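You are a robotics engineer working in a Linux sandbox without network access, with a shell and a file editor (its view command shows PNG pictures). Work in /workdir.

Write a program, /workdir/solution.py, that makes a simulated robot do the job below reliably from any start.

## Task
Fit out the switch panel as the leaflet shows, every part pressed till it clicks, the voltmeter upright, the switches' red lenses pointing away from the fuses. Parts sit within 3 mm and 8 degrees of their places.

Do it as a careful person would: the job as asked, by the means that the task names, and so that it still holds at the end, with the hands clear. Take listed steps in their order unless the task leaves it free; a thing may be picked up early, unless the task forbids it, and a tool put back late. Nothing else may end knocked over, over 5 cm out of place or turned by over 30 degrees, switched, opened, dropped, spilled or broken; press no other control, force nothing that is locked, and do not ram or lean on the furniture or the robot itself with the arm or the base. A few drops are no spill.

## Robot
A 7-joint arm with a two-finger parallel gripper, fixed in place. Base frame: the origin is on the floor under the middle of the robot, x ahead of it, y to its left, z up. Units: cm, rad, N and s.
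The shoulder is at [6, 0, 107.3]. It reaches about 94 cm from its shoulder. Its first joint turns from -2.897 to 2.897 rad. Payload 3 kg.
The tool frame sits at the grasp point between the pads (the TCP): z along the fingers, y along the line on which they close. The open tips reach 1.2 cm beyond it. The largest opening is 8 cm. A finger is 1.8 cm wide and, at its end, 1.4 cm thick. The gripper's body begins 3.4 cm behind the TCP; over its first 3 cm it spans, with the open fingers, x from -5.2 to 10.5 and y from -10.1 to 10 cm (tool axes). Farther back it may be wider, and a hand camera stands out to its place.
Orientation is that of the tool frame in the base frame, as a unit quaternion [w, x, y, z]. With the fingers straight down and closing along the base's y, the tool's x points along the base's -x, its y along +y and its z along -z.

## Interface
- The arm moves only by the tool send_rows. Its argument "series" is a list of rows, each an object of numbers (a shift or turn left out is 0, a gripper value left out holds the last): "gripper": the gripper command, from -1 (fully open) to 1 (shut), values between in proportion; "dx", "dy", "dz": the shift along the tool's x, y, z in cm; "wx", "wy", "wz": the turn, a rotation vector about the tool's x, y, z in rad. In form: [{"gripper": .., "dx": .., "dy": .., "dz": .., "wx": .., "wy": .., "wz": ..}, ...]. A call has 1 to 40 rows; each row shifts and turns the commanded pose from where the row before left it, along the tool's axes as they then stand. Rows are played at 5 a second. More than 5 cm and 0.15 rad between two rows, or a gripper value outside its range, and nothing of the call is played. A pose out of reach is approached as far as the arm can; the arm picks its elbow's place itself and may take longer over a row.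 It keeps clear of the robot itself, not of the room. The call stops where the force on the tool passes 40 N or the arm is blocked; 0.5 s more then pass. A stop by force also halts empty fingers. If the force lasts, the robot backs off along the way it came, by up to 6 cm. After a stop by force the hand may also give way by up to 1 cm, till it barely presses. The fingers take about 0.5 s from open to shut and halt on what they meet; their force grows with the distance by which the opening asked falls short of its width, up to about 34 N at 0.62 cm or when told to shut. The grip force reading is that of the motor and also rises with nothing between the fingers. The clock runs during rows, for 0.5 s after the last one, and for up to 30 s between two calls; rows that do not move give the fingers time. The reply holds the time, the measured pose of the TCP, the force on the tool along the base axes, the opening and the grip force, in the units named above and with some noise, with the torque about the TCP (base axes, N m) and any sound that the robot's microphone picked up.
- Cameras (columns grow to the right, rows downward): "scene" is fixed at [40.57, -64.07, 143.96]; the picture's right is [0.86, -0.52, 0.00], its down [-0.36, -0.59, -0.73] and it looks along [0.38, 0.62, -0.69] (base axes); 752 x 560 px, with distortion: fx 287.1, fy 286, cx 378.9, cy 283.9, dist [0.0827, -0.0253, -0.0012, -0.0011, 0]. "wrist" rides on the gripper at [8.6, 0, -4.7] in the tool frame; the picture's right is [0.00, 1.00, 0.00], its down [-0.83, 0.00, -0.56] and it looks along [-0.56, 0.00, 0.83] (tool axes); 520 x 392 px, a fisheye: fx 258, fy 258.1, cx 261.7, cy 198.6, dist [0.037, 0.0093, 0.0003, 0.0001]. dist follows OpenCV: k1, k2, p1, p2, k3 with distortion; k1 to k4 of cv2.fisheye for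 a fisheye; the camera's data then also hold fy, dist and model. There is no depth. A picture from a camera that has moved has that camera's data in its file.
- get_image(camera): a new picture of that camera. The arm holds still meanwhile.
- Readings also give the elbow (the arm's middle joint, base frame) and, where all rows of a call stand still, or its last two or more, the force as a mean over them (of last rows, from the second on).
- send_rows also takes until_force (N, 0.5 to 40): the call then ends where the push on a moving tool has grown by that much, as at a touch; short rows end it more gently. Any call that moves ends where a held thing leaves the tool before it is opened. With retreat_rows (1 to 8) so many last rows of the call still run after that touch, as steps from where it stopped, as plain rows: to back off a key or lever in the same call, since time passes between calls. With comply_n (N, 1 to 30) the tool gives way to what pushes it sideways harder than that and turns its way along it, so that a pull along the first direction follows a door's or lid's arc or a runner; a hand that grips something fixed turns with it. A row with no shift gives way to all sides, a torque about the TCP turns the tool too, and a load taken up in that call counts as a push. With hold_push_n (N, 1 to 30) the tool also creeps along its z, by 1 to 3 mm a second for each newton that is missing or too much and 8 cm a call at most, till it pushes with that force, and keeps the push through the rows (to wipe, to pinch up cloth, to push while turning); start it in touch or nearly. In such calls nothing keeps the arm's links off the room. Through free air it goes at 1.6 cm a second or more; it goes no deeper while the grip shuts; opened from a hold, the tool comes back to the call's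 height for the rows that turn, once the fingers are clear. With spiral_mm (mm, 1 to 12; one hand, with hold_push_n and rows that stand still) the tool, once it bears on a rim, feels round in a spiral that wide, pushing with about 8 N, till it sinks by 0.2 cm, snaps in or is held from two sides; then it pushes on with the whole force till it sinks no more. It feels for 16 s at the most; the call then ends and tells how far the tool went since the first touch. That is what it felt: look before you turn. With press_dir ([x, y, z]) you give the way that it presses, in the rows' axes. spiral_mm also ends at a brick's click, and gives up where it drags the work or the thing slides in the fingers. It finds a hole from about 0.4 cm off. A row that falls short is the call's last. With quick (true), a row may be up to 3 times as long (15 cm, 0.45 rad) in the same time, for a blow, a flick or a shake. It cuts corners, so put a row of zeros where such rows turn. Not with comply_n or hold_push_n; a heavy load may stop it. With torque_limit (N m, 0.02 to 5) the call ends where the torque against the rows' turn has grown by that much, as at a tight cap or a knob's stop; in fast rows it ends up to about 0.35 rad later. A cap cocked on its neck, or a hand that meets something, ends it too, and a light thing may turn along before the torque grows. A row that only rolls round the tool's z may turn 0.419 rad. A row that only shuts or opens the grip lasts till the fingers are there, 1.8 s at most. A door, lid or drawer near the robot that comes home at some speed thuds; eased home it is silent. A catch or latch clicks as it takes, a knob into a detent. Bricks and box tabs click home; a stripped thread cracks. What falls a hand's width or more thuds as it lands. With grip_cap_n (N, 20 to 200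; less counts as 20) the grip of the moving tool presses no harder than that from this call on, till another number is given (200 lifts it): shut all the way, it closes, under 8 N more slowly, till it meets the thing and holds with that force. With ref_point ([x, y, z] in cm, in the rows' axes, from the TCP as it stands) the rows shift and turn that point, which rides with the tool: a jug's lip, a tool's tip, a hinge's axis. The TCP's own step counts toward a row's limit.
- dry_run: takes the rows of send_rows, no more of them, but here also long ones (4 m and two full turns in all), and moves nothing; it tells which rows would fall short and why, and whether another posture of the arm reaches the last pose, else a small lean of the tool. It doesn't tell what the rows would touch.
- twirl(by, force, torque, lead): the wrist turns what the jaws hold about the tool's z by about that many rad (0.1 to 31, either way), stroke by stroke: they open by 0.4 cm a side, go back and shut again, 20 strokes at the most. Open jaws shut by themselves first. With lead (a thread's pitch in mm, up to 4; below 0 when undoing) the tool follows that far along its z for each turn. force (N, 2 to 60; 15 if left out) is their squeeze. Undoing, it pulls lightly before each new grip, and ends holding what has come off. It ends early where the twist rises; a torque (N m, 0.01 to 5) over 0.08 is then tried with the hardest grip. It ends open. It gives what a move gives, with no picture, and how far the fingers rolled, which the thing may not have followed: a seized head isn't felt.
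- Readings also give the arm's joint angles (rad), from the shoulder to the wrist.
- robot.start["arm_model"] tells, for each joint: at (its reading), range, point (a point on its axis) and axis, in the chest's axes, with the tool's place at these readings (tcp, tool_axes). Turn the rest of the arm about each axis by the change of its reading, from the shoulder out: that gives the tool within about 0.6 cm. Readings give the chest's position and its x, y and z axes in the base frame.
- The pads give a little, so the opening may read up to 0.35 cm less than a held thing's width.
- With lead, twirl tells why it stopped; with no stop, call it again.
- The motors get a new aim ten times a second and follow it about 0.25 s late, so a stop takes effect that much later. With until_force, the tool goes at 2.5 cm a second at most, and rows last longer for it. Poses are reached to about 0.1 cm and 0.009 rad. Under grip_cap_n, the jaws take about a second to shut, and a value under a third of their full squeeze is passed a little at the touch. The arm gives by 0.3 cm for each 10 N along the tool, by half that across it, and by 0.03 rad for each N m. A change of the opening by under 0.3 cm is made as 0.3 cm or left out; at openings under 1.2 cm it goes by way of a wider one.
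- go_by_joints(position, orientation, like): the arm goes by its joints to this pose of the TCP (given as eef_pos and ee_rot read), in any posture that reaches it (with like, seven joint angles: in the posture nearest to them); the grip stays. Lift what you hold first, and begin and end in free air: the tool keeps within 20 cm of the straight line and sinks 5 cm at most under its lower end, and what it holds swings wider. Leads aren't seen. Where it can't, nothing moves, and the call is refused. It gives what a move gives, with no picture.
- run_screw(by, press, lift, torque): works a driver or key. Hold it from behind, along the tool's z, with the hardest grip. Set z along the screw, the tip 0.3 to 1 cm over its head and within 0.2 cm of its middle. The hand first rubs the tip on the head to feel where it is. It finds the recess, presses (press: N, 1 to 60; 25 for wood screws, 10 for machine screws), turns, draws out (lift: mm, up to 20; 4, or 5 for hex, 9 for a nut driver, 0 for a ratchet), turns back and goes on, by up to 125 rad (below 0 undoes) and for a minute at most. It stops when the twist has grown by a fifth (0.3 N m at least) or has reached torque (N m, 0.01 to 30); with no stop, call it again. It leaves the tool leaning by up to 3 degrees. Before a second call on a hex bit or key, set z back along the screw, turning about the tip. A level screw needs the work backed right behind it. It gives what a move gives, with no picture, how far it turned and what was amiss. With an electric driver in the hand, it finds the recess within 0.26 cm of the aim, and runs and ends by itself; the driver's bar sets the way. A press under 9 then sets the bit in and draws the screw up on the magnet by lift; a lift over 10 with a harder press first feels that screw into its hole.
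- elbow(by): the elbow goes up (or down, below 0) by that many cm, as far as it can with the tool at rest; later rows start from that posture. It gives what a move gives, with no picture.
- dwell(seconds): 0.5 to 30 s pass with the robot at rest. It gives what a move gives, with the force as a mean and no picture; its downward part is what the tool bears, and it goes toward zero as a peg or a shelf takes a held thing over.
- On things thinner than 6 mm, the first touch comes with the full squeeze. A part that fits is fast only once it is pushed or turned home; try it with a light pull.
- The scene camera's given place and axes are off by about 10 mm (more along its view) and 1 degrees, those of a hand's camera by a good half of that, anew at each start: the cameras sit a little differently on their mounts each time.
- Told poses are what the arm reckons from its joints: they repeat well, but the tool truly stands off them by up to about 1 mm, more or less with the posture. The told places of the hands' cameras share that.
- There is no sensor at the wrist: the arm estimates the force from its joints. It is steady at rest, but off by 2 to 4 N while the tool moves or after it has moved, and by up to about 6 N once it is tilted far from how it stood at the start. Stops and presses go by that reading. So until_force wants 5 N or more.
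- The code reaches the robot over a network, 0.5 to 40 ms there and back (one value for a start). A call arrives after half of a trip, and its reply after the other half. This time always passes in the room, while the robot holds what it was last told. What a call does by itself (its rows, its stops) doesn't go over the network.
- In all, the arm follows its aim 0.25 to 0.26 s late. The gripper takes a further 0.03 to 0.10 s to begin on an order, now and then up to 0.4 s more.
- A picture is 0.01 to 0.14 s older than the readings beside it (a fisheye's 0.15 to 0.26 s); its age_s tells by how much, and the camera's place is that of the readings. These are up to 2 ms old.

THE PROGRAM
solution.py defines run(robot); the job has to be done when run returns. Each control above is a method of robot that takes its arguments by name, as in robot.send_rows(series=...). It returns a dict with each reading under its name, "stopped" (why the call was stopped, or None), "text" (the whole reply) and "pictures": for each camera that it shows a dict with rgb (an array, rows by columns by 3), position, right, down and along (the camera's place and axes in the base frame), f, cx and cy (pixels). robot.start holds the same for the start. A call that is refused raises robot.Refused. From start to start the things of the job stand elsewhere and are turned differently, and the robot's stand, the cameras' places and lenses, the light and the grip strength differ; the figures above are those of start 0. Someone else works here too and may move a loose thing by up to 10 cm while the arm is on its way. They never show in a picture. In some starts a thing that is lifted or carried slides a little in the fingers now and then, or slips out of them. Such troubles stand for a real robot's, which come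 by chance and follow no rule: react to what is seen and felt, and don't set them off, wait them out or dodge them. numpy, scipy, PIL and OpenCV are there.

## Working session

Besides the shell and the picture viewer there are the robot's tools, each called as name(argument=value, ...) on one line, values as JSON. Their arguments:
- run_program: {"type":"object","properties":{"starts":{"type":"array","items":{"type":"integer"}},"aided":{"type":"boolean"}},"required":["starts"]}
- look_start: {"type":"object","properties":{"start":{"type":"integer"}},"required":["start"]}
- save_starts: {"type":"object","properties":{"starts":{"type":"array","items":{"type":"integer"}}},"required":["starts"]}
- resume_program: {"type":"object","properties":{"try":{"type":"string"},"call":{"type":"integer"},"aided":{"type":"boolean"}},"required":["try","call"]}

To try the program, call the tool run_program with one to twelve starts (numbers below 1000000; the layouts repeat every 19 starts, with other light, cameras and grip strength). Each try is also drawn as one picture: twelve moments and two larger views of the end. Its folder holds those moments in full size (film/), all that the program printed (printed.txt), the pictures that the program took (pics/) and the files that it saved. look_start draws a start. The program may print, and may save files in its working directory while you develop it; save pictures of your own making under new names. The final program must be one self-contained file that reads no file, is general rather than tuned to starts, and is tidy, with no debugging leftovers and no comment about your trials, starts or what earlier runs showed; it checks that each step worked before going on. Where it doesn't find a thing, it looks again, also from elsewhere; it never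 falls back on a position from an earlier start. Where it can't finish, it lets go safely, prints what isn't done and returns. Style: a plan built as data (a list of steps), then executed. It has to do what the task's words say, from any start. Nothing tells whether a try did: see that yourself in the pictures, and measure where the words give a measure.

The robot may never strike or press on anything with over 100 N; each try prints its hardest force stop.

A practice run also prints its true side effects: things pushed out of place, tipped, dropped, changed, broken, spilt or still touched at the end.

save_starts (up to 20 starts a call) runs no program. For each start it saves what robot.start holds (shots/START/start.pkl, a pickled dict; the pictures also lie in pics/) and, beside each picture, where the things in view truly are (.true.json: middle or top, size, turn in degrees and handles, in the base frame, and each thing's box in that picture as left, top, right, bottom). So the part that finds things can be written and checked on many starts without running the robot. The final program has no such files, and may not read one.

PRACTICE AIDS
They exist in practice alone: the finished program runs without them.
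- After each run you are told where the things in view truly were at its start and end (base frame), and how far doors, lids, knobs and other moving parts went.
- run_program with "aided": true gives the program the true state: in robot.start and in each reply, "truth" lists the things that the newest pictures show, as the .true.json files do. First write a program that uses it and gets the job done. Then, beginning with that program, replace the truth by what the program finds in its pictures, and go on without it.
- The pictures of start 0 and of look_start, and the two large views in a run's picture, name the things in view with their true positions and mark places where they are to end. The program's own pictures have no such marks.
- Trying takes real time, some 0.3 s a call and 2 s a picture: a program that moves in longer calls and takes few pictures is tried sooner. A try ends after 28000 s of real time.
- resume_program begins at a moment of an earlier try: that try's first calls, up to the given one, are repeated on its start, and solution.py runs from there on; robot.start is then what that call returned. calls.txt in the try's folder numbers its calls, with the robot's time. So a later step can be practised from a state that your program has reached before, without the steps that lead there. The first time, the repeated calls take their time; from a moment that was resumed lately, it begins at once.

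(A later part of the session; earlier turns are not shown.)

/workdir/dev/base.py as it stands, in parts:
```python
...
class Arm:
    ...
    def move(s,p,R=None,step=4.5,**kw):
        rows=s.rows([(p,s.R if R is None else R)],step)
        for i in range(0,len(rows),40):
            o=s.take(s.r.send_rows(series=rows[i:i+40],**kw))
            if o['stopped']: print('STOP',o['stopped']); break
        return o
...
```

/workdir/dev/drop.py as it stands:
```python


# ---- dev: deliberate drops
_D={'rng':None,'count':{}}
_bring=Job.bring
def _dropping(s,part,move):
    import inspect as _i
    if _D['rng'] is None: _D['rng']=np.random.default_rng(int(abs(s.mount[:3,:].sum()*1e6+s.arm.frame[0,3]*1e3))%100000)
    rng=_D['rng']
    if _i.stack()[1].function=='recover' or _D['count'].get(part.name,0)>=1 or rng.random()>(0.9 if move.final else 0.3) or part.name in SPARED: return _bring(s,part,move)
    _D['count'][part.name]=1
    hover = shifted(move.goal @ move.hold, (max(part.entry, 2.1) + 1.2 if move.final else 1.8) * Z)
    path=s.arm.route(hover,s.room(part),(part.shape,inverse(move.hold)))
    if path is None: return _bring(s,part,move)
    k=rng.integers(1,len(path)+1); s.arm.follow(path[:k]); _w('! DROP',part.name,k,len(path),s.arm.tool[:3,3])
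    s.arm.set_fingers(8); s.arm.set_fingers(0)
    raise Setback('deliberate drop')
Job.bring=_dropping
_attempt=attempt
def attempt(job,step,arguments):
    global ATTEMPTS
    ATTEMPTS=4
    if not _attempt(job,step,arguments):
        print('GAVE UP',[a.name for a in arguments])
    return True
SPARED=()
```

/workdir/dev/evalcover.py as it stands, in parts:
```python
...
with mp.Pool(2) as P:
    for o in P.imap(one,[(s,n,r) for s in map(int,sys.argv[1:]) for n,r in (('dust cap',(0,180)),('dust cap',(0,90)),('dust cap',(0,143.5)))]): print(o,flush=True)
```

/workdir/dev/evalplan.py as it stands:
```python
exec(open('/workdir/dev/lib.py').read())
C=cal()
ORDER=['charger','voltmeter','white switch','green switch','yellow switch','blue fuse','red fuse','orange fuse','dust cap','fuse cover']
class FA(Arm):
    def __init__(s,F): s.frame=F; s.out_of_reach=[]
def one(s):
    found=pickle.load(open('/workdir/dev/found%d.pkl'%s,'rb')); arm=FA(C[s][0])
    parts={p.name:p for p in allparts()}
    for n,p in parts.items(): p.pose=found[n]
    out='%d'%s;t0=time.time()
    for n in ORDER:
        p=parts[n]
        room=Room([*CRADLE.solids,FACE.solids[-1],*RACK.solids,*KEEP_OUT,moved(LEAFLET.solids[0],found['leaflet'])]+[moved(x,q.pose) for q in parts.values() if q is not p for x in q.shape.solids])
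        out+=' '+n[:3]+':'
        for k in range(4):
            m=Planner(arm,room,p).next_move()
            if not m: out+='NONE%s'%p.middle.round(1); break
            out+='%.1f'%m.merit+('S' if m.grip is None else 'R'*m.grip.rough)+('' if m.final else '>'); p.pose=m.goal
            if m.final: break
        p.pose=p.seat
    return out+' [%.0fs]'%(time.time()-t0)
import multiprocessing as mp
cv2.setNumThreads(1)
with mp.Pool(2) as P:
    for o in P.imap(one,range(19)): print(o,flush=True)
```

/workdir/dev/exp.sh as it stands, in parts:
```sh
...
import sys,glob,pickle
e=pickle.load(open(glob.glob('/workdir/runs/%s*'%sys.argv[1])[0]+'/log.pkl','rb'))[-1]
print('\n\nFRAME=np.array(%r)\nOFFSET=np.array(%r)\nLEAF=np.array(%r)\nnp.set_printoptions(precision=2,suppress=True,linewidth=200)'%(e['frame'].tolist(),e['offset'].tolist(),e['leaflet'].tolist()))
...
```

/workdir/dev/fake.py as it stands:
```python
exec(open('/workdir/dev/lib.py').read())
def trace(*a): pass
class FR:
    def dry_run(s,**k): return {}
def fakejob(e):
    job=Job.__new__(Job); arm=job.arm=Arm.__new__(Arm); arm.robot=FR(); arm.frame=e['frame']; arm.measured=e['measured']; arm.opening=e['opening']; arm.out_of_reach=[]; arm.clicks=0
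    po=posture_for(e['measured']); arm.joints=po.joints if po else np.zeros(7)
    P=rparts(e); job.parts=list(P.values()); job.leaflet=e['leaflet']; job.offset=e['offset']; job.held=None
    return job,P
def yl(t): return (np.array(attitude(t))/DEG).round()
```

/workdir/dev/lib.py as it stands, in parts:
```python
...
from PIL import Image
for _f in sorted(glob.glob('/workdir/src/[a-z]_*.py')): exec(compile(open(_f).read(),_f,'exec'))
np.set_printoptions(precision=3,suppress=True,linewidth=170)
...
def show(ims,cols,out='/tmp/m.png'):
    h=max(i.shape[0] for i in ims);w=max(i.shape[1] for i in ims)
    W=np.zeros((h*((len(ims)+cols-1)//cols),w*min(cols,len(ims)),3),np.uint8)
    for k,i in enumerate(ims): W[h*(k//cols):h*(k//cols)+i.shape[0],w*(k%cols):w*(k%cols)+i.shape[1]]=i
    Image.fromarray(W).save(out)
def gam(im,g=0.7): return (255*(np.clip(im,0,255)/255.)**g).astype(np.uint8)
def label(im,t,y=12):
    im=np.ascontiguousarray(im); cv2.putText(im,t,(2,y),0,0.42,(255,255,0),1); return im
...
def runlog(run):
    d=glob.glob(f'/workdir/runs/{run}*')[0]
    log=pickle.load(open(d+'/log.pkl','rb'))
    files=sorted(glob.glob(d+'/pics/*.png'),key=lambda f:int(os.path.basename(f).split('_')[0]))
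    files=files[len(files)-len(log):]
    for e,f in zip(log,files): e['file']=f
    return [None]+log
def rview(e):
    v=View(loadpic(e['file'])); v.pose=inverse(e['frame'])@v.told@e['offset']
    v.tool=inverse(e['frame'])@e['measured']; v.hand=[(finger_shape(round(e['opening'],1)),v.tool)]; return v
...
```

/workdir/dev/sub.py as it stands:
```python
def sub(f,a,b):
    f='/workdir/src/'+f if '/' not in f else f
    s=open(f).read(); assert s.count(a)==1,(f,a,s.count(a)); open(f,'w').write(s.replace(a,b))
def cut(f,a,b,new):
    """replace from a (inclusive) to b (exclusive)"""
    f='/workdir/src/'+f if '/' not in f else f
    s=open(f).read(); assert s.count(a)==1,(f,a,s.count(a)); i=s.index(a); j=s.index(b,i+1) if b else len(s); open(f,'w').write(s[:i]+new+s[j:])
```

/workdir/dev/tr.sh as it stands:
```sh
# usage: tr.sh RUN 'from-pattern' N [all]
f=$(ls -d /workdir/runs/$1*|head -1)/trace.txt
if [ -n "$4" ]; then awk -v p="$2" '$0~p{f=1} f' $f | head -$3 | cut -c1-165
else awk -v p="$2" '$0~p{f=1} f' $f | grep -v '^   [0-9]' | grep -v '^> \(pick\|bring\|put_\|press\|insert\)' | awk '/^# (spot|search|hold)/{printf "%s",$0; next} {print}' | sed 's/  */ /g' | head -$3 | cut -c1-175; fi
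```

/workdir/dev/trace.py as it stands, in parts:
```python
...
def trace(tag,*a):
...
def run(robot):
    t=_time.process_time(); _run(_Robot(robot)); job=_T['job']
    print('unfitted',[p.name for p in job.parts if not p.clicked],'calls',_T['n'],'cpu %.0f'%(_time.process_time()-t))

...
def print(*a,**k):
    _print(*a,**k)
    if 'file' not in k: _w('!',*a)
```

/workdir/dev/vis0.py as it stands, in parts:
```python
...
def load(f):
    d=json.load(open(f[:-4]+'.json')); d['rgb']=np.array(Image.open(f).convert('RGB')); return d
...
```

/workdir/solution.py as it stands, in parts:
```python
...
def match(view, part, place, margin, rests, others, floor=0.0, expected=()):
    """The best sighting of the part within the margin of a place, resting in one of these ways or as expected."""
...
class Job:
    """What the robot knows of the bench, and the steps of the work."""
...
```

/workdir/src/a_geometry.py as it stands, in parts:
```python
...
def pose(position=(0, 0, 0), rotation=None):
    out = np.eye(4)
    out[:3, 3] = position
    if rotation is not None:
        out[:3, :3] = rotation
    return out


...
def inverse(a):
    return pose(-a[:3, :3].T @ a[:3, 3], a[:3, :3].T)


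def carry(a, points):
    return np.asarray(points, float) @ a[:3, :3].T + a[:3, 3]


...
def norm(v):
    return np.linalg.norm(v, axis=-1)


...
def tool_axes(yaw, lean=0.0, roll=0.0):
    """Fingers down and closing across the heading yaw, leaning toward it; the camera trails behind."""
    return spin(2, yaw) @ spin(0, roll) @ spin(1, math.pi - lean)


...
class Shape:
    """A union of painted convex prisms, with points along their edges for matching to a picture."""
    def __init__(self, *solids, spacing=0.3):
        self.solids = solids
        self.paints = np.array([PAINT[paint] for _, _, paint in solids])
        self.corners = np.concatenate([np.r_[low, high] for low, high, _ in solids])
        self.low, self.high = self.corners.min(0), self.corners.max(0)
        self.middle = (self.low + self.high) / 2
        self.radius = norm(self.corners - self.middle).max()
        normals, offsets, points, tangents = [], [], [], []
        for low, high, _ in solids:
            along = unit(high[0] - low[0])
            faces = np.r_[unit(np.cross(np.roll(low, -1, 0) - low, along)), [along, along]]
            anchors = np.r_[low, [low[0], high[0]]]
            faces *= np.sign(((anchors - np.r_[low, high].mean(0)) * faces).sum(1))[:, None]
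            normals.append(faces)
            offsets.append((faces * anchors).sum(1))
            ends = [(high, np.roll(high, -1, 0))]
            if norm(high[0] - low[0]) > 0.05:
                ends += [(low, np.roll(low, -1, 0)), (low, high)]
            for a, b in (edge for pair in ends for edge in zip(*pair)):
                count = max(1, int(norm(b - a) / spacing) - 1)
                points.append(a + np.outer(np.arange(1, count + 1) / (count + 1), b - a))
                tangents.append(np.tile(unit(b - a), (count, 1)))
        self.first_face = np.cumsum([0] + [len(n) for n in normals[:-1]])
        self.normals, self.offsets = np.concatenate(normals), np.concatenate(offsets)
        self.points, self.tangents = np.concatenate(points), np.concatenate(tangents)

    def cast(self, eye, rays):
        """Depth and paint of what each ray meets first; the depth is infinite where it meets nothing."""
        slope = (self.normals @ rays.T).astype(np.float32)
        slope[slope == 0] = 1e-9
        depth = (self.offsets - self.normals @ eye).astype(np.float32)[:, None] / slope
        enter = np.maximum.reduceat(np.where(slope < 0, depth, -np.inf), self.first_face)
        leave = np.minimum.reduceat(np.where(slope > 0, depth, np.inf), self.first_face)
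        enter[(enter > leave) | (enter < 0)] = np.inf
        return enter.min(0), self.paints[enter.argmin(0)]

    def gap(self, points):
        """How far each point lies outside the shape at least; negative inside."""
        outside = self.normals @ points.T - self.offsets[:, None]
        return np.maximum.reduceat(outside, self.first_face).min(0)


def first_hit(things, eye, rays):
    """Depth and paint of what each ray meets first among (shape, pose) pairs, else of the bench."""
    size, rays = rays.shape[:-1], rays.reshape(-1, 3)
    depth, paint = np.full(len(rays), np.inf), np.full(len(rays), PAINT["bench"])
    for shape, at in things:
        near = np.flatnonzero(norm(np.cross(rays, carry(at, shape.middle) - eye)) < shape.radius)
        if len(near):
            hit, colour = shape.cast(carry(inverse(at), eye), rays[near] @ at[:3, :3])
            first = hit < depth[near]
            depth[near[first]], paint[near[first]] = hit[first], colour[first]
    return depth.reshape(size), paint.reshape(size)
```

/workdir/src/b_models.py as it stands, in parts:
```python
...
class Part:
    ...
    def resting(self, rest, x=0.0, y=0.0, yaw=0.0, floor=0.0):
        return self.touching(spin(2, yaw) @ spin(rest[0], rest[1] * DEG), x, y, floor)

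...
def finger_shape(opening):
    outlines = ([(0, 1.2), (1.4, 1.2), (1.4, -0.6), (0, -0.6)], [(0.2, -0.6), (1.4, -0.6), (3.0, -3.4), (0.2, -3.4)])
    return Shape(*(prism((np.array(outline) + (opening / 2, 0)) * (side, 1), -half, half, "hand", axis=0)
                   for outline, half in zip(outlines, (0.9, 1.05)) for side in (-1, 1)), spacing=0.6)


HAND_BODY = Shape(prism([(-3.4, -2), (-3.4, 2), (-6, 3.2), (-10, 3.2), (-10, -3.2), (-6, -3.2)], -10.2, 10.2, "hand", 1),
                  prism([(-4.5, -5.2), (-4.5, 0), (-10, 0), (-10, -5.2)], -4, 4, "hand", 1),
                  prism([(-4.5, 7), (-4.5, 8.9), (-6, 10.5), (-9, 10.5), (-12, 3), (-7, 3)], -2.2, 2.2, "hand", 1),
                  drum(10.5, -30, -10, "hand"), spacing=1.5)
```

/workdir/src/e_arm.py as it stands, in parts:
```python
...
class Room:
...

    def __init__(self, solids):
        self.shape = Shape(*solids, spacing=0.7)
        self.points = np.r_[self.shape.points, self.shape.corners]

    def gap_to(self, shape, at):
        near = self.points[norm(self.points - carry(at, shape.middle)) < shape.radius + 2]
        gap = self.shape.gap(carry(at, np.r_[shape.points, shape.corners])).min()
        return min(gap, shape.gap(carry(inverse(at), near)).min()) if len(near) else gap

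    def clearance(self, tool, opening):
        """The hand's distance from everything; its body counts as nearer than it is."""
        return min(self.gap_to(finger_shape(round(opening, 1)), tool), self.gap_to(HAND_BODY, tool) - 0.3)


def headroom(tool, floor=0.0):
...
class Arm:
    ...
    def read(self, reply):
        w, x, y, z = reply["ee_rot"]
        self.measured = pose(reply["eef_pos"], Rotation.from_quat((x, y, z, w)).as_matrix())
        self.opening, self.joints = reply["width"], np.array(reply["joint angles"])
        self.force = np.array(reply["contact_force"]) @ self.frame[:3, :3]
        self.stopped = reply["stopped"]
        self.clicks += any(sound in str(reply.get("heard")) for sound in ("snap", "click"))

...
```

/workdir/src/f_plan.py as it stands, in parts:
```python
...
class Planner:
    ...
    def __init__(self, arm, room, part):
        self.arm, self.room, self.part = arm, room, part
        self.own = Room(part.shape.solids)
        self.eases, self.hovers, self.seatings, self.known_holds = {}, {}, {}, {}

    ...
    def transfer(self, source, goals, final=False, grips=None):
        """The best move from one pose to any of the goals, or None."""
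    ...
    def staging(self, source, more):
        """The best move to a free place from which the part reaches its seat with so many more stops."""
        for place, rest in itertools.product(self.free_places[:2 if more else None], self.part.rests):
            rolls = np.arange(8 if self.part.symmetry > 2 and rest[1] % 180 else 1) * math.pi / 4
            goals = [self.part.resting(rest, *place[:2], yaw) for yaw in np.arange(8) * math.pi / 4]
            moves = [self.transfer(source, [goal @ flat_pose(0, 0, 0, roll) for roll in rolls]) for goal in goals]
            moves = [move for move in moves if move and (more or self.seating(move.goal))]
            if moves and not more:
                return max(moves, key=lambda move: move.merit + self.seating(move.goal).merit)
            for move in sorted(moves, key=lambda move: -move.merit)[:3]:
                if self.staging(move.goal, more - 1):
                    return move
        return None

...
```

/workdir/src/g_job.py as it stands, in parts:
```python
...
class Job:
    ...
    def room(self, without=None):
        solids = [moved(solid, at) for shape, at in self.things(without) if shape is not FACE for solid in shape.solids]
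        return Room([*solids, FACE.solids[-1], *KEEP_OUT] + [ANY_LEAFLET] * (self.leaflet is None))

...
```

```bash
cd /workdir; export OMP_NUM_THREADS=1 OPENBLAS_NUM_THREADS=1; cat > /tmp/e.py <<'P'
exec(open('/workdir/dev/sub.py').read())
cut('f_plan.py','            rolls = np','            moves = [move for move in moves if move and','''            moves = [self.transfer(source, [self.part.resting(rest, *place[:2], yaw)]) for yaw in np.arange(8) * math.pi / 4]
''')
cut('e_arm.py','    def __init__(self, solids):','    def clearance(self','''    def __init__(self, solids):
        self.shape = Shape(*solids, spacing=0.7)
        self.points = np.r_[self.shape.points, self.shape.corners]
        self.pieces = [Shape(solid, spacing=math.inf) for solid in solids]

    def gap_to(self, shape, at):
        """A shape's distance from everything, as far as it is small."""
        middle = carry(at, shape.middle)
        points, reach = carry(at, np.r_[shape.points, shape.corners]), shape.radius + 2
        gaps = [piece.gap(points).min() for piece, gap in zip(self.pieces, self.shape.gaps(middle[None])[:, 0]) if gap < reach]
        near = self.points[norm(self.points - middle) < reach]
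        return min([2.0, *gaps, *([shape.gap(carry(inverse(at), near)).min()] if len(near) else [])])

''')
P
cp src/e_arm.py /tmp/e_arm_old.py; python - <<'P'
exec(open('/workdir/dev/sub.py').read())
cut('f_plan.py','            rolls = np','            moves = [move for move in moves if move and','''            moves = [self.transfer(source, [self.part.resting(rest, *place[:2], yaw)]) for yaw in np.arange(8) * math.pi / 4]
''')
cut('a_geometry.py','        outside = self.normals @ points.T','def first_hit','''        outside = np.float32(self.padded) @ np.float32(np.c_[points, np.ones(len(points))]).T


''') if 0 else None
P
cat > /tmp/a.py <<'P'
exec(open('/workdir/dev/fake.py').read())
job,P=fakejob(runlog('039_start5')[14]); room=job.room(); S=room.shape
pts=carry(pose((20,0,5),tool_axes(0.3,0.4)),np.r_[HAND_BODY.points,HAND_BODY.corners]); print(len(pts),len(S.normals),len(S.first_face),len(finger_shape(3).points))
def t(f,n=300):
    t0=time.time()
    for _ in range(n): r=f()
    print('%.3f ms'%((time.time()-t0)/n*1e3),r.min())
t(lambda:S.gap(pts))
def g2(points):
    outside=points@S.normals.T-S.offsets
    return np.maximum.reduceat(outside,S.first_face,axis=1).min(1)
t(lambda:g2(pts))
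N=np.float32(np.c_[S.normals,-S.offsets]); ends=np.r_[S.first_face[1:],len(N)]
def g3(points):
    outside=N@np.float32(np.c_[points,np.ones(len(points))]).T
    return np.min([outside[a:b].max(0) for a,b in zip(S.first_face,ends)],0)
t(lambda:g3(pts))
def g4(points):
    middle=points.mean(0); reach=norm(points-middle).max()
    each=np.maximum.reduceat(S.normals@middle-S.offsets,S.first_face)
    keep=np.flatnonzero(each<each.min()+2*reach)
    return np.min([(S.normals[S.first_face[k]:ends[k]]@points.T-S.offsets[S.first_face[k]:ends[k],None]).max(0) for k in keep],0)
t(lambda:g4(pts))
P
python /tmp/a.py
```

```text
564 454 56 100
2.548 ms 1.1573013714775102
2.301 ms 1.1573013714775102
0.236 ms 1.1573013
0.640 ms 1.1573013714775102
```

```bash
cd /workdir; export OMP_NUM_THREADS=1 OPENBLAS_NUM_THREADS=1; cat > /tmp/e.py <<'P'
exec(open('/workdir/dev/sub.py').read())
sub('a_geometry.py','''        self.first_face = np.cumsum([0] + [len(n) for n in normals[:-1]])
        self.normals, self.offsets = np.concatenate(normals), np.concatenate(offsets)
''','''        bounds = np.cumsum([0, *map(len, normals)])
        self.faces = list(map(slice, bounds, bounds[1:]))
        self.normals, self.offsets = np.float32(np.concatenate(normals)), np.float32(np.concatenate(offsets))
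''')
cut('a_geometry.py','        slope = (self.normals @ rays.T)','        enter[(enter','''        slope = self.normals @ np.float32(rays.T)
        slope[slope == 0] = 1e-9
        depth = np.float32(self.offsets - self.normals @ eye)[:, None] / slope
        front, back = np.where(slope < 0, depth, -np.inf), np.where(slope > 0, depth, np.inf)
        enter = np.array([front[faces].max(0) for faces in self.faces])
        leave = np.array([back[faces].min(0) for faces in self.faces])
''')
cut('a_geometry.py','        outside = self.normals @ points.T','def first_hit','''        outside = self.normals @ np.float32(points.T) - self.offsets[:, None]
        return np.min([outside[faces].max(0) for faces in self.faces], 0).astype(float)


''')
P
python /tmp/e.py; sed -i "s/for n,r in (('dust cap',(0,180)),/for n,r in (('fuse cover',(0,90)),('dust cap',(0,180)),/" dev/evalcover.py; timeout 300 python dev/evalcover.py 13 0; timeout 270 python dev/evalplan.py > /tmp/plan_3.txt;  diff <(sed 's/ \[.*//' /tmp/plan_after.txt) <(sed 's/ \[.*//' /tmp/plan_3.txt) | grep '^>'; grep -o '\[.*' /tmp/plan_3.txt | tr '\n' ' '
```

```text
13 fuse cover (0, 90): | 2.8Ry>1.9x>2.1z>4.2 | 3.5Ry>-0.2x>1.7z>4.2 [7s]
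13 dust cap (0, 180): | 1.2Ty> | 0.5Ty> [54s]
13 dust cap (0, 90): | 2.9z>4.3 | 3.1Ry>4.8y>1.9z>4.3 [20s]
13 dust cap (0, 143.5): | 0.2Ty> | 2.5y>0.9z>4.3 [43s]
0 fuse cover (0, 90): | 3.3Ry>1.2x>2.2z>4.2 | 2.6x>3.6z>4.2 [4s]
0 dust cap (0, 180): | 2.6Rz>-1.0Ty> | 1.9Tx> [70s]
0 dust cap (0, 90): | 4.7y>2.2z>4.3 | 3.5z>4.3 [5s]
0 dust cap (0, 143.5): | 2.9y>3.6z>4.3 | 3.1y>2.3z>4.3 [27s]
> 3 cha:4.2>4.0 vol:3.4 whi:4.6>3.1>4.0 gre:3.9>3.0>4.0 yel:2.8>4.0 blu:2.1R>2.2 red:4.8>2.3 ora:4.8>2.3 dus:4.3 fus:2.2>4.2
> 4 cha:4.0 vol:4.0 whi:3.1>2.5>4.0 gre:3.3>4.0 yel:4.8>3.7>4.0 blu:4.6>2.1 red:4.6>2.3 ora:2.3 dus:4.3 fus:4.2
> 8 cha:4.0 vol:2.5>4.0 whi:2.3>2.8>4.0 gre:4.6>3.0>4.0 yel:3.9>3.7>4.0 blu:4.6>2.1 red:2.9R>4.8>2.0 ora:2.9R>2.0 dus:4.3 fus:4.2
> 11 cha:3.5 vol:4.0 whi:2.5>1.9>4.0 gre:4.4>2.9>4.0 yel:4.8>2.4>4.0 blu:4.8>1.6 red:4.0>2.3 ora:4.3>1.3 dus:4.3 fus:4.2
> 15 cha:4.0 vol:4.0 whi:2.9>4.0 gre:2.2>4.0 yel:3.0>4.0 blu:3.9R>1.9 red:3.3R>2.1 ora:4.8>2.3 dus:4.3 fus:3.1>4.2
[5s] [6s] [5s] [11s] [5s] [3s] [5s] [8s] [9s] [10s] [4s] [6s] [7s] [9s] [4s] [4s] [17s] [5s] [4s] 
```

```bash
cd /workdir; cat > dev/resume.py <<'P'
# usage: resume.py RUN 'first part' [drop seed]  -> solution.py that goes on from that part; prints the call to resume at
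import sys,glob,pickle,re,subprocess
d=glob.glob('/workdir/runs/%s*'%sys.argv[1])[0]; first=sys.argv[2]; call=0
for line in open(d+'/trace.txt'):
    if line.startswith('> approach '+first): break
    m=re.match(r'   (\d+) ',line)
    if m: call=int(m.group(1))
log=pickle.load(open(d+'/log.pkl','rb')); e=[x for x in log if x['call']<=call][-1]
code=''.join(open(f).read() for f in sorted(glob.glob('/workdir/src/[a-z]_*.py')))
code+='''

def _restore(job):
    job.arm.frame,job.offset,job.leaflet=np.array(%r),np.array(%r),np.array(%r)
    poses=%r; names=[p.name for p in job.parts]
    for k,p in enumerate(job.parts):
        p.clicked=k<names.index(%r); p.pose=p.seat if p.clicked else np.array(poses[p.name])
Job.locate_panel=_restore
Job.survey=lambda job:None
'''%(e['frame'].tolist(),e['offset'].tolist(),e['leaflet'].tolist(),{k:v.tolist() for k,v in e['poses'].items()},first)
code+=open('/workdir/dev/trace.py').read()
if len(sys.argv)>3: code+=open('/workdir/dev/drop.py').read()+"\n_D['rng']=np.random.default_rng(%s)\n"%sys.argv[3]+''.join(x+'\n' for x in sys.argv[4:])
open('/workdir/solution.py','w').write(code); subprocess.run('cd /workdir; python -c "import solution"',shell=True); print(d.split('/')[-1],call)
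P
python dev/resume.py 041_start13 'fuse cover'; grep -n "DROP fuse cover" -B3 runs/041_start13/trace.txt | head; python dev/resume.py 039_start5 'dust cap' 1
```

```text
041_start13 1283
1596-   1294 t2740 r4 [ 18.13 -14.72   2.31] F[-0.7 -1.   0.6] w4.10  
1597-   1295 t2741 r3 [ 18.13 -14.72   2.29] F[-0.4 -0.8  1. ] w2.70  
1598-   1297 t2744 r10 [ 12.71 -10.57   9.89] F[-0.1 -1.6  1.5] w2.70  
1599:! DROP fuse cover 9 24 [ 12.71 -10.57   9.89]
039_start5 421
```

resume_program(try="039_start5", call=421, aided=true)

```text
start 5: the program crashed; ended at 592 s after 0 calls; force stops 0; side effects: none; picture: runs/042_start5/film.png
truly, at the start (base frame, cm): battery voltmeter middle [36.8, 62.2, 75.4], turned 39.0 degrees; round charger middle [18.3, 48.1, 75.7], turned 67.0 degrees; yellow rocker switch middle [49.3, 18.3, 75.2], turned 159.0 degrees; green rocker switch middle [61.2, 28.1, 75.2], turned 131.0 degrees; white rocker switch middle [67.0, 33.5, 75.2], turned -47.0 degrees; orange blade fuse middle [42.4, 72.1, 74.3], turned 117.0 degrees; red blade fuse middle [51.8, 53.6, 74.3], turned 179.0 degrees; blue blade fuse middle [57.1, 18.7, 74.3], turned 44.0 degrees; clear fuse cover middle [33.4, 29.0, 75.2], turned 127.0 degrees; black dust cap middle [28.3, 55.3, 75.0], turned 70.0 degrees; swivel spout middle [11.4, 57.4, 79.3], turned -45.0 degrees; red inlet valve middle [9.2, 62.9, 76.0], turned -45.0 degrees; yellow outlet valve middle [5.6, 66.5, 76.0], turned -45.0 degrees; black riser middle [16.2, 71.4, 76.6], turned -45.0 degrees; switch panel fascia middle [45.9, 41.7, 78.2], turned -45.0 degrees
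truly, at the end (base frame, cm): battery voltmeter middle [43.3, 48.2, 77.7], turned -45.0 degrees; round charger middle [39.6, 44.5, 77.5], turned -45.0 degrees; yellow rocker switch middle [47.0, 44.0, 77.9], turned -45.0 degrees; green rocker switch middle [49.9, 41.2, 77.9], turned -45.0 degrees; white rocker switch middle [52.7, 38.3, 77.9], turned -45.0 degrees; orange blade fuse middle [42.9, 39.9, 79.5], turned -45.0 degrees; red blade fuse middle [45.8, 37.1, 79.5], turned -44.0 degrees; blue blade fuse middle [48.6, 34.2, 79.5], turned 135.0 degrees; clear fuse cover middle [33.4, 29.0, 75.2], turned 127.0 degrees; black dust cap middle [28.3, 55.3, 75.0], turned 70.0 degrees; switch panel fascia middle [45.9, 41.7, 78.2], turned -45.0 degrees; leaflet middle [71.3, 59.5, 87.3], turned -31.0 degrees; swivel spout middle [11.4, 57.4, 79.3], turned -45.0 degrees; red inlet valve middle [9.2, 62.9, 76.0], turned -45.0 degrees; black riser middle [16.2, 71.4, 76.6], turned -45.0 degrees
Traceback (most recent call last):
  File "solution.py", line 1740, in run
    t=_time.process_time(); _run(_Robot(robot)); job=_T['job']
                            ~~~~^^^^^^^^^^^^^^^
  File "solution.py", line 1666, in run
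    job = Job(robot, parts)
  File "solution.py", line 1728, in g
    r=f(s,*a,**k)
  File "solution.py", line 1301, in __init__
    self.mount = inverse(self.arm.measured) @ View(robot.start["pictures"]["wrist"]).told
                                                   ~~~~~~~~~~~~~~~~~~~~~~~^^^^^^^^^
KeyError: 'wrist'
```

```bash
cd /workdir; python - <<'P'
exec(open('/workdir/dev/sub.py').read())
sub('/workdir/dev/resume.py',"""open('/workdir/solution.py','w')""","""code+='''
_run2=run
class _R2:
    def __init__(s,r): s.r=r; s.start=r.get_image(camera="wrist")
    def __getattr__(s,n): return getattr(s.r,n)
def run(robot): _run2(_R2(robot))
'''
open('/workdir/solution.py','w')""")
sub('/workdir/dev/drop.py',"_D['count'].get(part.name,0)>=1 or rng.random()>(0.9 if move.final else 0.3)","_D['count'].get(part.name,0)>=LIMIT or rng.random()>(0.9 if move.final else 0.3/LIMIT)")
sub('/workdir/dev/drop.py',"_D['count'][part.name]=1","_D['count'][part.name]=_D['count'].get(part.name,0)+1")
sub('/workdir/dev/drop.py',"ATTEMPTS=4","ATTEMPTS=4+LIMIT")
sub('/workdir/dev/drop.py',"SPARED=()","SPARED=(); LIMIT=1")
P
python dev/resume.py 039_start5 'dust cap' 1 LIMIT=3
```

```text
039_start5 421
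```

resume_program(try="039_start5", call=421, aided=true)

```text
start 5: the program crashed; ended at 592 s after 1 calls; force stops 0; side effects: none; picture: runs/043_start5/film.png
truly, at the start (base frame, cm): battery voltmeter middle [36.8, 62.2, 75.4], turned 39.0 degrees; round charger middle [18.3, 48.1, 75.7], turned 67.0 degrees; yellow rocker switch middle [49.3, 18.3, 75.2], turned 159.0 degrees; green rocker switch middle [61.2, 28.1, 75.2], turned 131.0 degrees; white rocker switch middle [67.0, 33.5, 75.2], turned -47.0 degrees; orange blade fuse middle [42.4, 72.1, 74.3], turned 117.0 degrees; red blade fuse middle [51.8, 53.6, 74.3], turned 179.0 degrees; blue blade fuse middle [57.1, 18.7, 74.3], turned 44.0 degrees; clear fuse cover middle [33.4, 29.0, 75.2], turned 127.0 degrees; black dust cap middle [28.3, 55.3, 75.0], turned 70.0 degrees; swivel spout middle [11.4, 57.4, 79.3], turned -45.0 degrees; red inlet valve middle [9.2, 62.9, 76.0], turned -45.0 degrees; yellow outlet valve middle [5.6, 66.5, 76.0], turned -45.0 degrees; black riser middle [16.2, 71.4, 76.6], turned -45.0 degrees; switch panel fascia middle [45.9, 41.7, 78.2], turned -45.0 degrees
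truly, at the end (base frame, cm): battery voltmeter middle [43.3, 48.2, 77.7], turned -45.0 degrees; round charger middle [39.6, 44.5, 77.5], turned -45.0 degrees; yellow rocker switch middle [47.0, 44.0, 77.9], turned -45.0 degrees; green rocker switch middle [49.9, 41.2, 77.9], turned -45.0 degrees; white rocker switch middle [52.7, 38.3, 77.9], turned -45.0 degrees; orange blade fuse middle [42.9, 39.9, 79.5], turned -45.0 degrees; red blade fuse middle [45.8, 37.1, 79.5], turned -44.0 degrees; blue blade fuse middle [48.6, 34.2, 79.5], turned 135.0 degrees; clear fuse cover middle [33.4, 29.0, 75.2], turned 127.0 degrees; black dust cap middle [28.3, 55.3, 75.0], turned 70.0 degrees; switch panel fascia middle [45.9, 41.7, 78.2], turned -45.0 degrees; leaflet middle [71.3, 59.5, 87.3], turned -31.0 degrees; swivel spout middle [11.4, 57.4, 79.3], turned -45.0 degrees; red inlet valve middle [9.2, 62.9, 76.0], turned -45.0 degrees; black riser middle [16.2, 71.4, 76.6], turned -45.0 degrees
Traceback (most recent call last):
  File "solution.py", line 1781, in run
    def run(robot): _run2(_R2(robot))
                    ~~~~~^^^^^^^^^^^^
  File "solution.py", line 1740, in run
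    t=_time.process_time(); _run(_Robot(robot)); job=_T['job']
                            ~~~~^^^^^^^^^^^^^^^
  File "solution.py", line 1666, in run
    job = Job(robot, parts)
  File "solution.py", line 1728, in g
    r=f(s,*a,**k)
  File "solution.py", line 1300, in __init__
    self.arm, self.parts = Arm(robot), parts
                           ~~~^^^^^^^
  File "solution.py", line 944, in __init__
    self.read(robot.start)
    ~~~~~~~~~^^^^^^^^^^^^^
  File "solution.py", line 947, in read
    w, x, y, z = reply["ee_rot"]
                 ~~~~~^^^^^^^^^^
KeyError: 'ee_rot'
```

```bash
cd /workdir; sed -i 's/s.start=r.get_image(camera="wrist")/s.start={**r.dwell(seconds=0.5),"pictures":r.get_image(camera="wrist")["pictures"]}/' dev/resume.py; python dev/resume.py 039_start5 'dust cap' 1 LIMIT=3
```

```text
039_start5 421
```

resume_program(try="039_start5", call=421, aided=true)

```text
start 5: the program ran to its end; ended at 3129 s after 1279 calls; force stops 0; side effects: none; picture: runs/044_start5/film.png
truly, at the start (base frame, cm): battery voltmeter middle [36.8, 62.2, 75.4], turned 39.0 degrees; round charger middle [18.3, 48.1, 75.7], turned 67.0 degrees; yellow rocker switch middle [49.3, 18.3, 75.2], turned 159.0 degrees; green rocker switch middle [61.2, 28.1, 75.2], turned 131.0 degrees; white rocker switch middle [67.0, 33.5, 75.2], turned -47.0 degrees; orange blade fuse middle [42.4, 72.1, 74.3], turned 117.0 degrees; red blade fuse middle [51.8, 53.6, 74.3], turned 179.0 degrees; blue blade fuse middle [57.1, 18.7, 74.3], turned 44.0 degrees; clear fuse cover middle [33.4, 29.0, 75.2], turned 127.0 degrees; black dust cap middle [28.3, 55.3, 75.0], turned 70.0 degrees; swivel spout middle [11.4, 57.4, 79.3], turned -45.0 degrees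; red inlet valve middle [9.2, 62.9, 76.0], turned -45.0 degrees; yellow outlet valve middle [5.6, 66.5, 76.0], turned -45.0 degrees; black riser middle [16.2, 71.4, 76.6], turned -45.0 degrees; switch panel fascia middle [45.9, 41.7, 78.2], turned -45.0 degrees
truly, at the end (base frame, cm): battery voltmeter middle [43.3, 48.2, 77.7], turned -45.0 degrees; yellow rocker switch middle [47.1, 44.0, 77.9], turned -45.0 degrees; green rocker switch middle [49.9, 41.2, 77.9], turned -45.0 degrees; white rocker switch middle [52.7, 38.4, 77.9], turned -45.0 degrees; orange blade fuse middle [43.0, 39.9, 79.5], turned -45.0 degrees; red blade fuse middle [45.8, 37.1, 79.5], turned -44.0 degrees; blue blade fuse middle [48.6, 34.3, 79.5], turned 135.0 degrees; clear fuse cover middle [46.8, 37.1, 80.2], turned -47.0 degrees; black dust cap middle [39.6, 44.6, 79.5], turned 69.0 degrees; switch panel fascia middle [45.9, 41.8, 78.2], turned -45.0 degrees; leaflet middle [71.3, 59.5, 87.3], turned -31.0 degrees; swivel spout middle [11.4, 57.4, 79.3], turned -45.0 degrees; walnut wedge middle [73.0, 12.9, 75.1], turned 45.0 degrees; walnut wedge middle [79.3, 19.3, 75.1], turned 45.0 degrees
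Setback: deliberate drop.
Setback: deliberate drop.
Setback: the fuse cover is nowhere to be seen.
Setback: the fuse cover is nowhere to be seen.
Setback: the fuse cover is nowhere to be seen.
Setback: the fuse cover doesn't click.
Setback: there is no way to take the fuse cover.
Setback: deliberate drop.
GAVE UP ['fuse cover']
The panel is fitted out.
unfitted ['fuse cover'] calls 1277 cpu 1362
```

```bash
cd /workdir; sh dev/tr.sh 044 'approach' 200 | grep -v '^> approach\|^> recover\|deliberate\|^# skim\|^# spot\|^# hold\|^ \[' | cut -c1-130 | head -80
```

```text
# plan dust cap final w2.1 o3.50 rough False merit 4.3 pick [-90. 0. 0.] place [-90. 0. 0.] at [-6.4 -2.5 4.38] hold [0. 0. 2.55]
! DROP dust cap 5 6 [-6.42 -2.54 10.17]
> find dust cap
# search dust cap [-6.42 -3.02 5.77] yaw 73.7 true-est [ 0.05 0.52 -0.27] tyaw 114 tilt 0
# space dust cap 
# touch True [ 0.04 -0.01 0.15] 0.00
# pressed [0.03 0.04 0.14] 1
# plan fuse cover final w2.72 o4.12 rough False merit 4.1 pick [-188. 0. 0.] place [-0. 0. 0.] at [ 3.2 -3.4 4.3] hold [0. 0. 2.3]
! DROP fuse cover 25 26 [ 3.13 -3.37 9.91]
> find fuse cover
# search fuse cover [-6.77 -9.75 1.24] yaw 0.0 true-est [9.72 6.4 4.76] tyaw -0 tilt 4
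# space fuse cover 
# plan fuse cover stage wNone o0.00 rough None merit 0.0 pick [75. 0. 0.] place [75. 0. 0.] at [-12.6 -9.52 0. ] hold [0. 0. 3.68]
> find fuse cover
# search fuse cover None# search fuse cover [-5.99 -9.93 1.24] yaw -0.8 true-est [8.94 6.58 4.76] tyaw -0 tilt 4
# space fuse cover 
# search fuse cover [-6.78 -9.52 1.24] yaw 0.8 true-est [9.74 6.17 4.76] tyaw -0 tilt 4
# space fuse cover 
# plan fuse cover stage wNone o0.00 rough None merit 0.0 pick [90. 0. 0.] place [90. 0. 0.] at [-13.5 -9.5 0. ] hold [0. 0. 3.68]
> find fuse cover
# search fuse cover None# search fuse cover [-6.88 -9.86 1.24] yaw 0.0 true-est [9.84 6.51 4.76] tyaw -0 tilt 4
# space fuse cover 
# search fuse cover [-6.57 -9.53 1.24] yaw 0.8 true-est [9.53 6.18 4.76] tyaw -0 tilt 4
# space fuse cover 
# plan fuse cover stage wNone o0.00 rough None merit 0.0 pick [75. 0. 0.] place [75. 0. 0.] at [-13.55 -9.57 0. ] hold [0. 0. 3.68
> find fuse cover
# search fuse cover None# search fuse cover [-6.94 -9.92 1.24] yaw 0.0 true-est [9.9 6.57 4.76] tyaw -0 tilt 4
# space fuse cover 
# search fuse cover [-7.25 -9.57 1.24] yaw 0.0 true-est [10.21 6.22 4.76] tyaw -0 tilt 4
# space fuse cover 
# plan fuse cover stage wNone o0.00 rough None merit 0.0 pick [90. 0. 0.] place [90. 0. 0.] at [-13.56 -9.48 0. ] hold [0. 0. 3.68
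> find fuse cover
# search fuse cover None# search fuse cover [-6.89 -9.93 1.24] yaw 0.0 true-est [9.84 6.58 4.76] tyaw -0 tilt 4
# space fuse cover 
# search fuse cover [-8.5 -9.49 1.24] yaw 1.5 true-est [11.46 6.14 4.76] tyaw -0 tilt 4
# space fuse cover 
# plan fuse cover stage wNone o0.00 rough None merit 0.0 pick [90. 0. 0.] place [90. 0. 0.] at [-14.13 -9.47 0. ] hold [0. 0. 3.68
> find fuse cover
# search fuse cover None# search fuse cover [-6.23 -9.87 1.24] yaw 0.0 true-est [9.19 6.52 4.76] tyaw -0 tilt 4
# space fuse cover 
# search fuse cover [-6.59 -9.5 1.24] yaw 0.0 true-est [9.55 6.15 4.76] tyaw -0 tilt 4
# space fuse cover 
# plan fuse cover stage wNone o0.00 rough None merit 0.0 pick [75. 0. 0.] place [75. 0. 0.] at [-13.17 -9.55 0. ] hold [0. 0. 3.68
> find fuse cover
# search fuse cover None# search fuse cover [-7.29 -9.87 1.24] yaw 0.8 true-est [10.25 6.52 4.76] tyaw -0 tilt 4
# space fuse cover 
# search fuse cover [ 2.92 -3.53 5.54] yaw 0.0 true-est [0.03 0.19 0.46] tyaw -0 tilt 4
# space fuse cover 
# search fuse cover None# search fuse cover None# search fuse cover None# search fuse cover None# search fuse cover None# search f
# space fuse cover 
# search fuse cover None# search fuse cover None# search fuse cover None# search fuse cover None# search fuse cover None# search f
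# space fuse cover 
# search fuse cover None# search fuse cover None# search fuse cover None# search fuse cover None# search fuse cover None# search f
> find fuse cover
# search fuse cover None# search fuse cover None# search fuse cover [-7.93 -9.52 1.24] yaw 1.5 true-est [10.89 6.17 4.76] tyaw -0 
# space fuse cover 
# plan fuse cover stage wNone o0.00 rough None merit 0.0 pick [90. 0. 0.] place [90. 0. 0.] at [-12.71 -9.56 0. ] hold [0. 0. 3.68
> find fuse cover
# search fuse cover None# search fuse cover [-7.74 -9.91 1.24] yaw 0.0 true-est [10.7 6.56 4.76] tyaw -0 tilt 4
# space fuse cover 
# search fuse cover [-7.34 -9.53 1.24] yaw -0.8 true-est [10.29 6.18 4.76] tyaw -0 tilt 4
# space fuse cover 
# plan fuse cover stage wNone o0.00 rough None merit 0.0 pick [90. 0. 0.] place [90. 0. 0.] at [-12.78 -9.44 0. ] hold [0. 0. 3.68
> find fuse cover
# search fuse cover None# search fuse cover [-8.07 -9.85 1.24] yaw 0.0 true-est [11.03 6.5 4.76] tyaw -0 tilt 4
# space fuse cover 
# search fuse cover [-6.21 -9.54 1.24] yaw -0.8 true-est [9.16 6.19 4.76] tyaw -0 tilt 4
# space fuse cover 
# plan fuse cover stage wNone o0.00 rough None merit 0.0 pick [90. 0. 0.] place [90. 0. 0.] at [-13.73 -9.45 0. ] hold [0. 0. 3.68
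> find fuse cover
# search fuse cover None# search fuse cover [-7.15 -9.9 1.24] yaw 0.0 true-est [10.1 6.55 4.76] tyaw -0 tilt 4
# space fuse cover 
# search fuse cover [ 2.88 -3.55 5.54] yaw 0.0 true-est [0.08 0.2 0.46] tyaw -0 tilt 4
# space fuse cover 
# search fuse cover None# search fuse cover None# search fuse cover [ 2.91 -3.53 5.54] yaw 0.0 true-est [0.05 0.19 0.46] tyaw -0 t
# space fuse cover 
# search fuse cover None# search fuse cover None# search fuse cover None# search fuse cover [-6.5 -9.48 1.24] yaw -0.8 true-est [9
# space fuse cover 
# search fuse cover None# search fuse cover None# search fuse cover None# search fuse cover None# search fuse cover None# search f
# space fuse cover 
```

```bash
cd /workdir; export OMP_NUM_THREADS=1 OPENBLAS_NUM_THREADS=1; grep -A1 "^# space fuse\|^# spot fuse" runs/044_start5/trace.txt | grep sup | awk '{print $4,$8,$9,$10,$11}' | tr '\n' ';' | cut -c1-1500; echo; grep -B9 "^# space fuse" runs/044_start5/trace.txt | grep picture | head -12 | tr '\n' ' '; grep -B3 -A1 "^# search fuse" runs/044_start5/trace.txt | grep -B3 "5.54\]" | grep picture | head -3
cat > /tmp/a.py <<'P'
exec(open('/workdir/dev/lib.py').read())
L=runlog('044'); show([label(gam(rview(L[k]).rgb[::-1,::-1].copy()),str(k)) for k in map(int,sys.argv[1:])],2)
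P
python /tmp/a.py 6 7 8 9
```

```text
0.76 1.00] [ -0.07 -17.89;0.63 1.00] [-5.6 -9.52 1.24];0.34 1.00] [-6.94 -9.27 1.24];0.38 1.00] [ -7.41 -10.06;0.38 1.00] [-8.59 -9.44 1.24];0.64 1.00] [-6.5 -9.5 1.24];0.34 1.00] [-6.77 -9.38 1.24];0.41 1.00] [ -7.25 -10.11;0.39 1.00] [-10.4 -9.51 1.24];0.70 1.00] [-6.55 -9.57 1.24];0.33 1.00] [-7.44 -9.39 1.24];0.38 1.00] [ -7.1 -10.11;0.44 1.00] [-9.99 -9.9 1.24];0.64 1.00] [-6.56 -9.48 1.24];0.35 1.00] [-8.57 -9.3 1.24];0.35 1.00] [ -7.17 -10.09;0.37 1.00] [-9.92 -9.91 1.24];0.65 1.00] [-7.13 -9.47 1.24];0.34 1.00] [-7.08 -9.36 1.24];0.40 1.00] [ -9.35 -10.02;0.39 1.00] [-8.54 -9.98 1.24];0.68 1.00] [-6.17 -9.55 1.24];0.32 1.00] [-7.04 -9.37 1.24];0.36 1.00] [ -9.32 -10.03;0.41 1.00] [ -7.14 -10.05;0.51 1.00] [ 3.68 -3.31;0.37 1.00] [ -8.4 -10.07;0.40 1.00] [-10.05 -9.95 1.24];0.66 1.00] [-5.71 -9.56 1.24];0.35 1.00] [-8.66 -9.31 1.24];0.38 1.00] [-9.06 -9.97 1.24];0.40 1.00] [-10.32 -9.89 1.24];0.68 1.00] [-5.78 -9.44 1.24];0.33 1.00] [-6.99 -9.19 1.24];0.38 1.00] [-9.19 -9.99 1.24];0.36 1.00] [-8.98 -9.96 1.24];0.67 1.00] [-6.73 -9.45 1.24];0.35 1.00] [-8.68 -9.27 1.24];0.38 1.00] [ -7.35 -10.13;0.38 1.00] [-10. -9.95 1.24];0.51 1.00] [ 3.7 -3.26;0.51 1.00] [ 3.67 -3.38;0.33 1.00] [ -8.48 -10.06;0.39 1.00] [-8.25 -9.43 1.24];0.53 1.00] [ 3.65 -3.28;0.37 1.00] [-8.12 -9.42 1.24];0.38 1.00] [-10.07 -9.34 1.24];0.66 1.00] [-6.21 -9.42 1.24];0.35 1.00] [-6.82 -9.3 1.24];0.36 1.00] [ -9.29 -10.03;0.40 1.00] [ -4.14 -10.05;0.63 1.00] [ 3.14 -3.47;0.58 1.00] [ 2.78 -3.28;0.65 

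   67 picture 6    71 picture 7    75 picture 8    91 picture 12    95 picture 13    99 picture 14    103 picture 15    107 picture 16    111 picture 17    127 picture 21    131 picture 22    135 picture 23    283 picture 60
   508 picture 116
   528 picture 121
```

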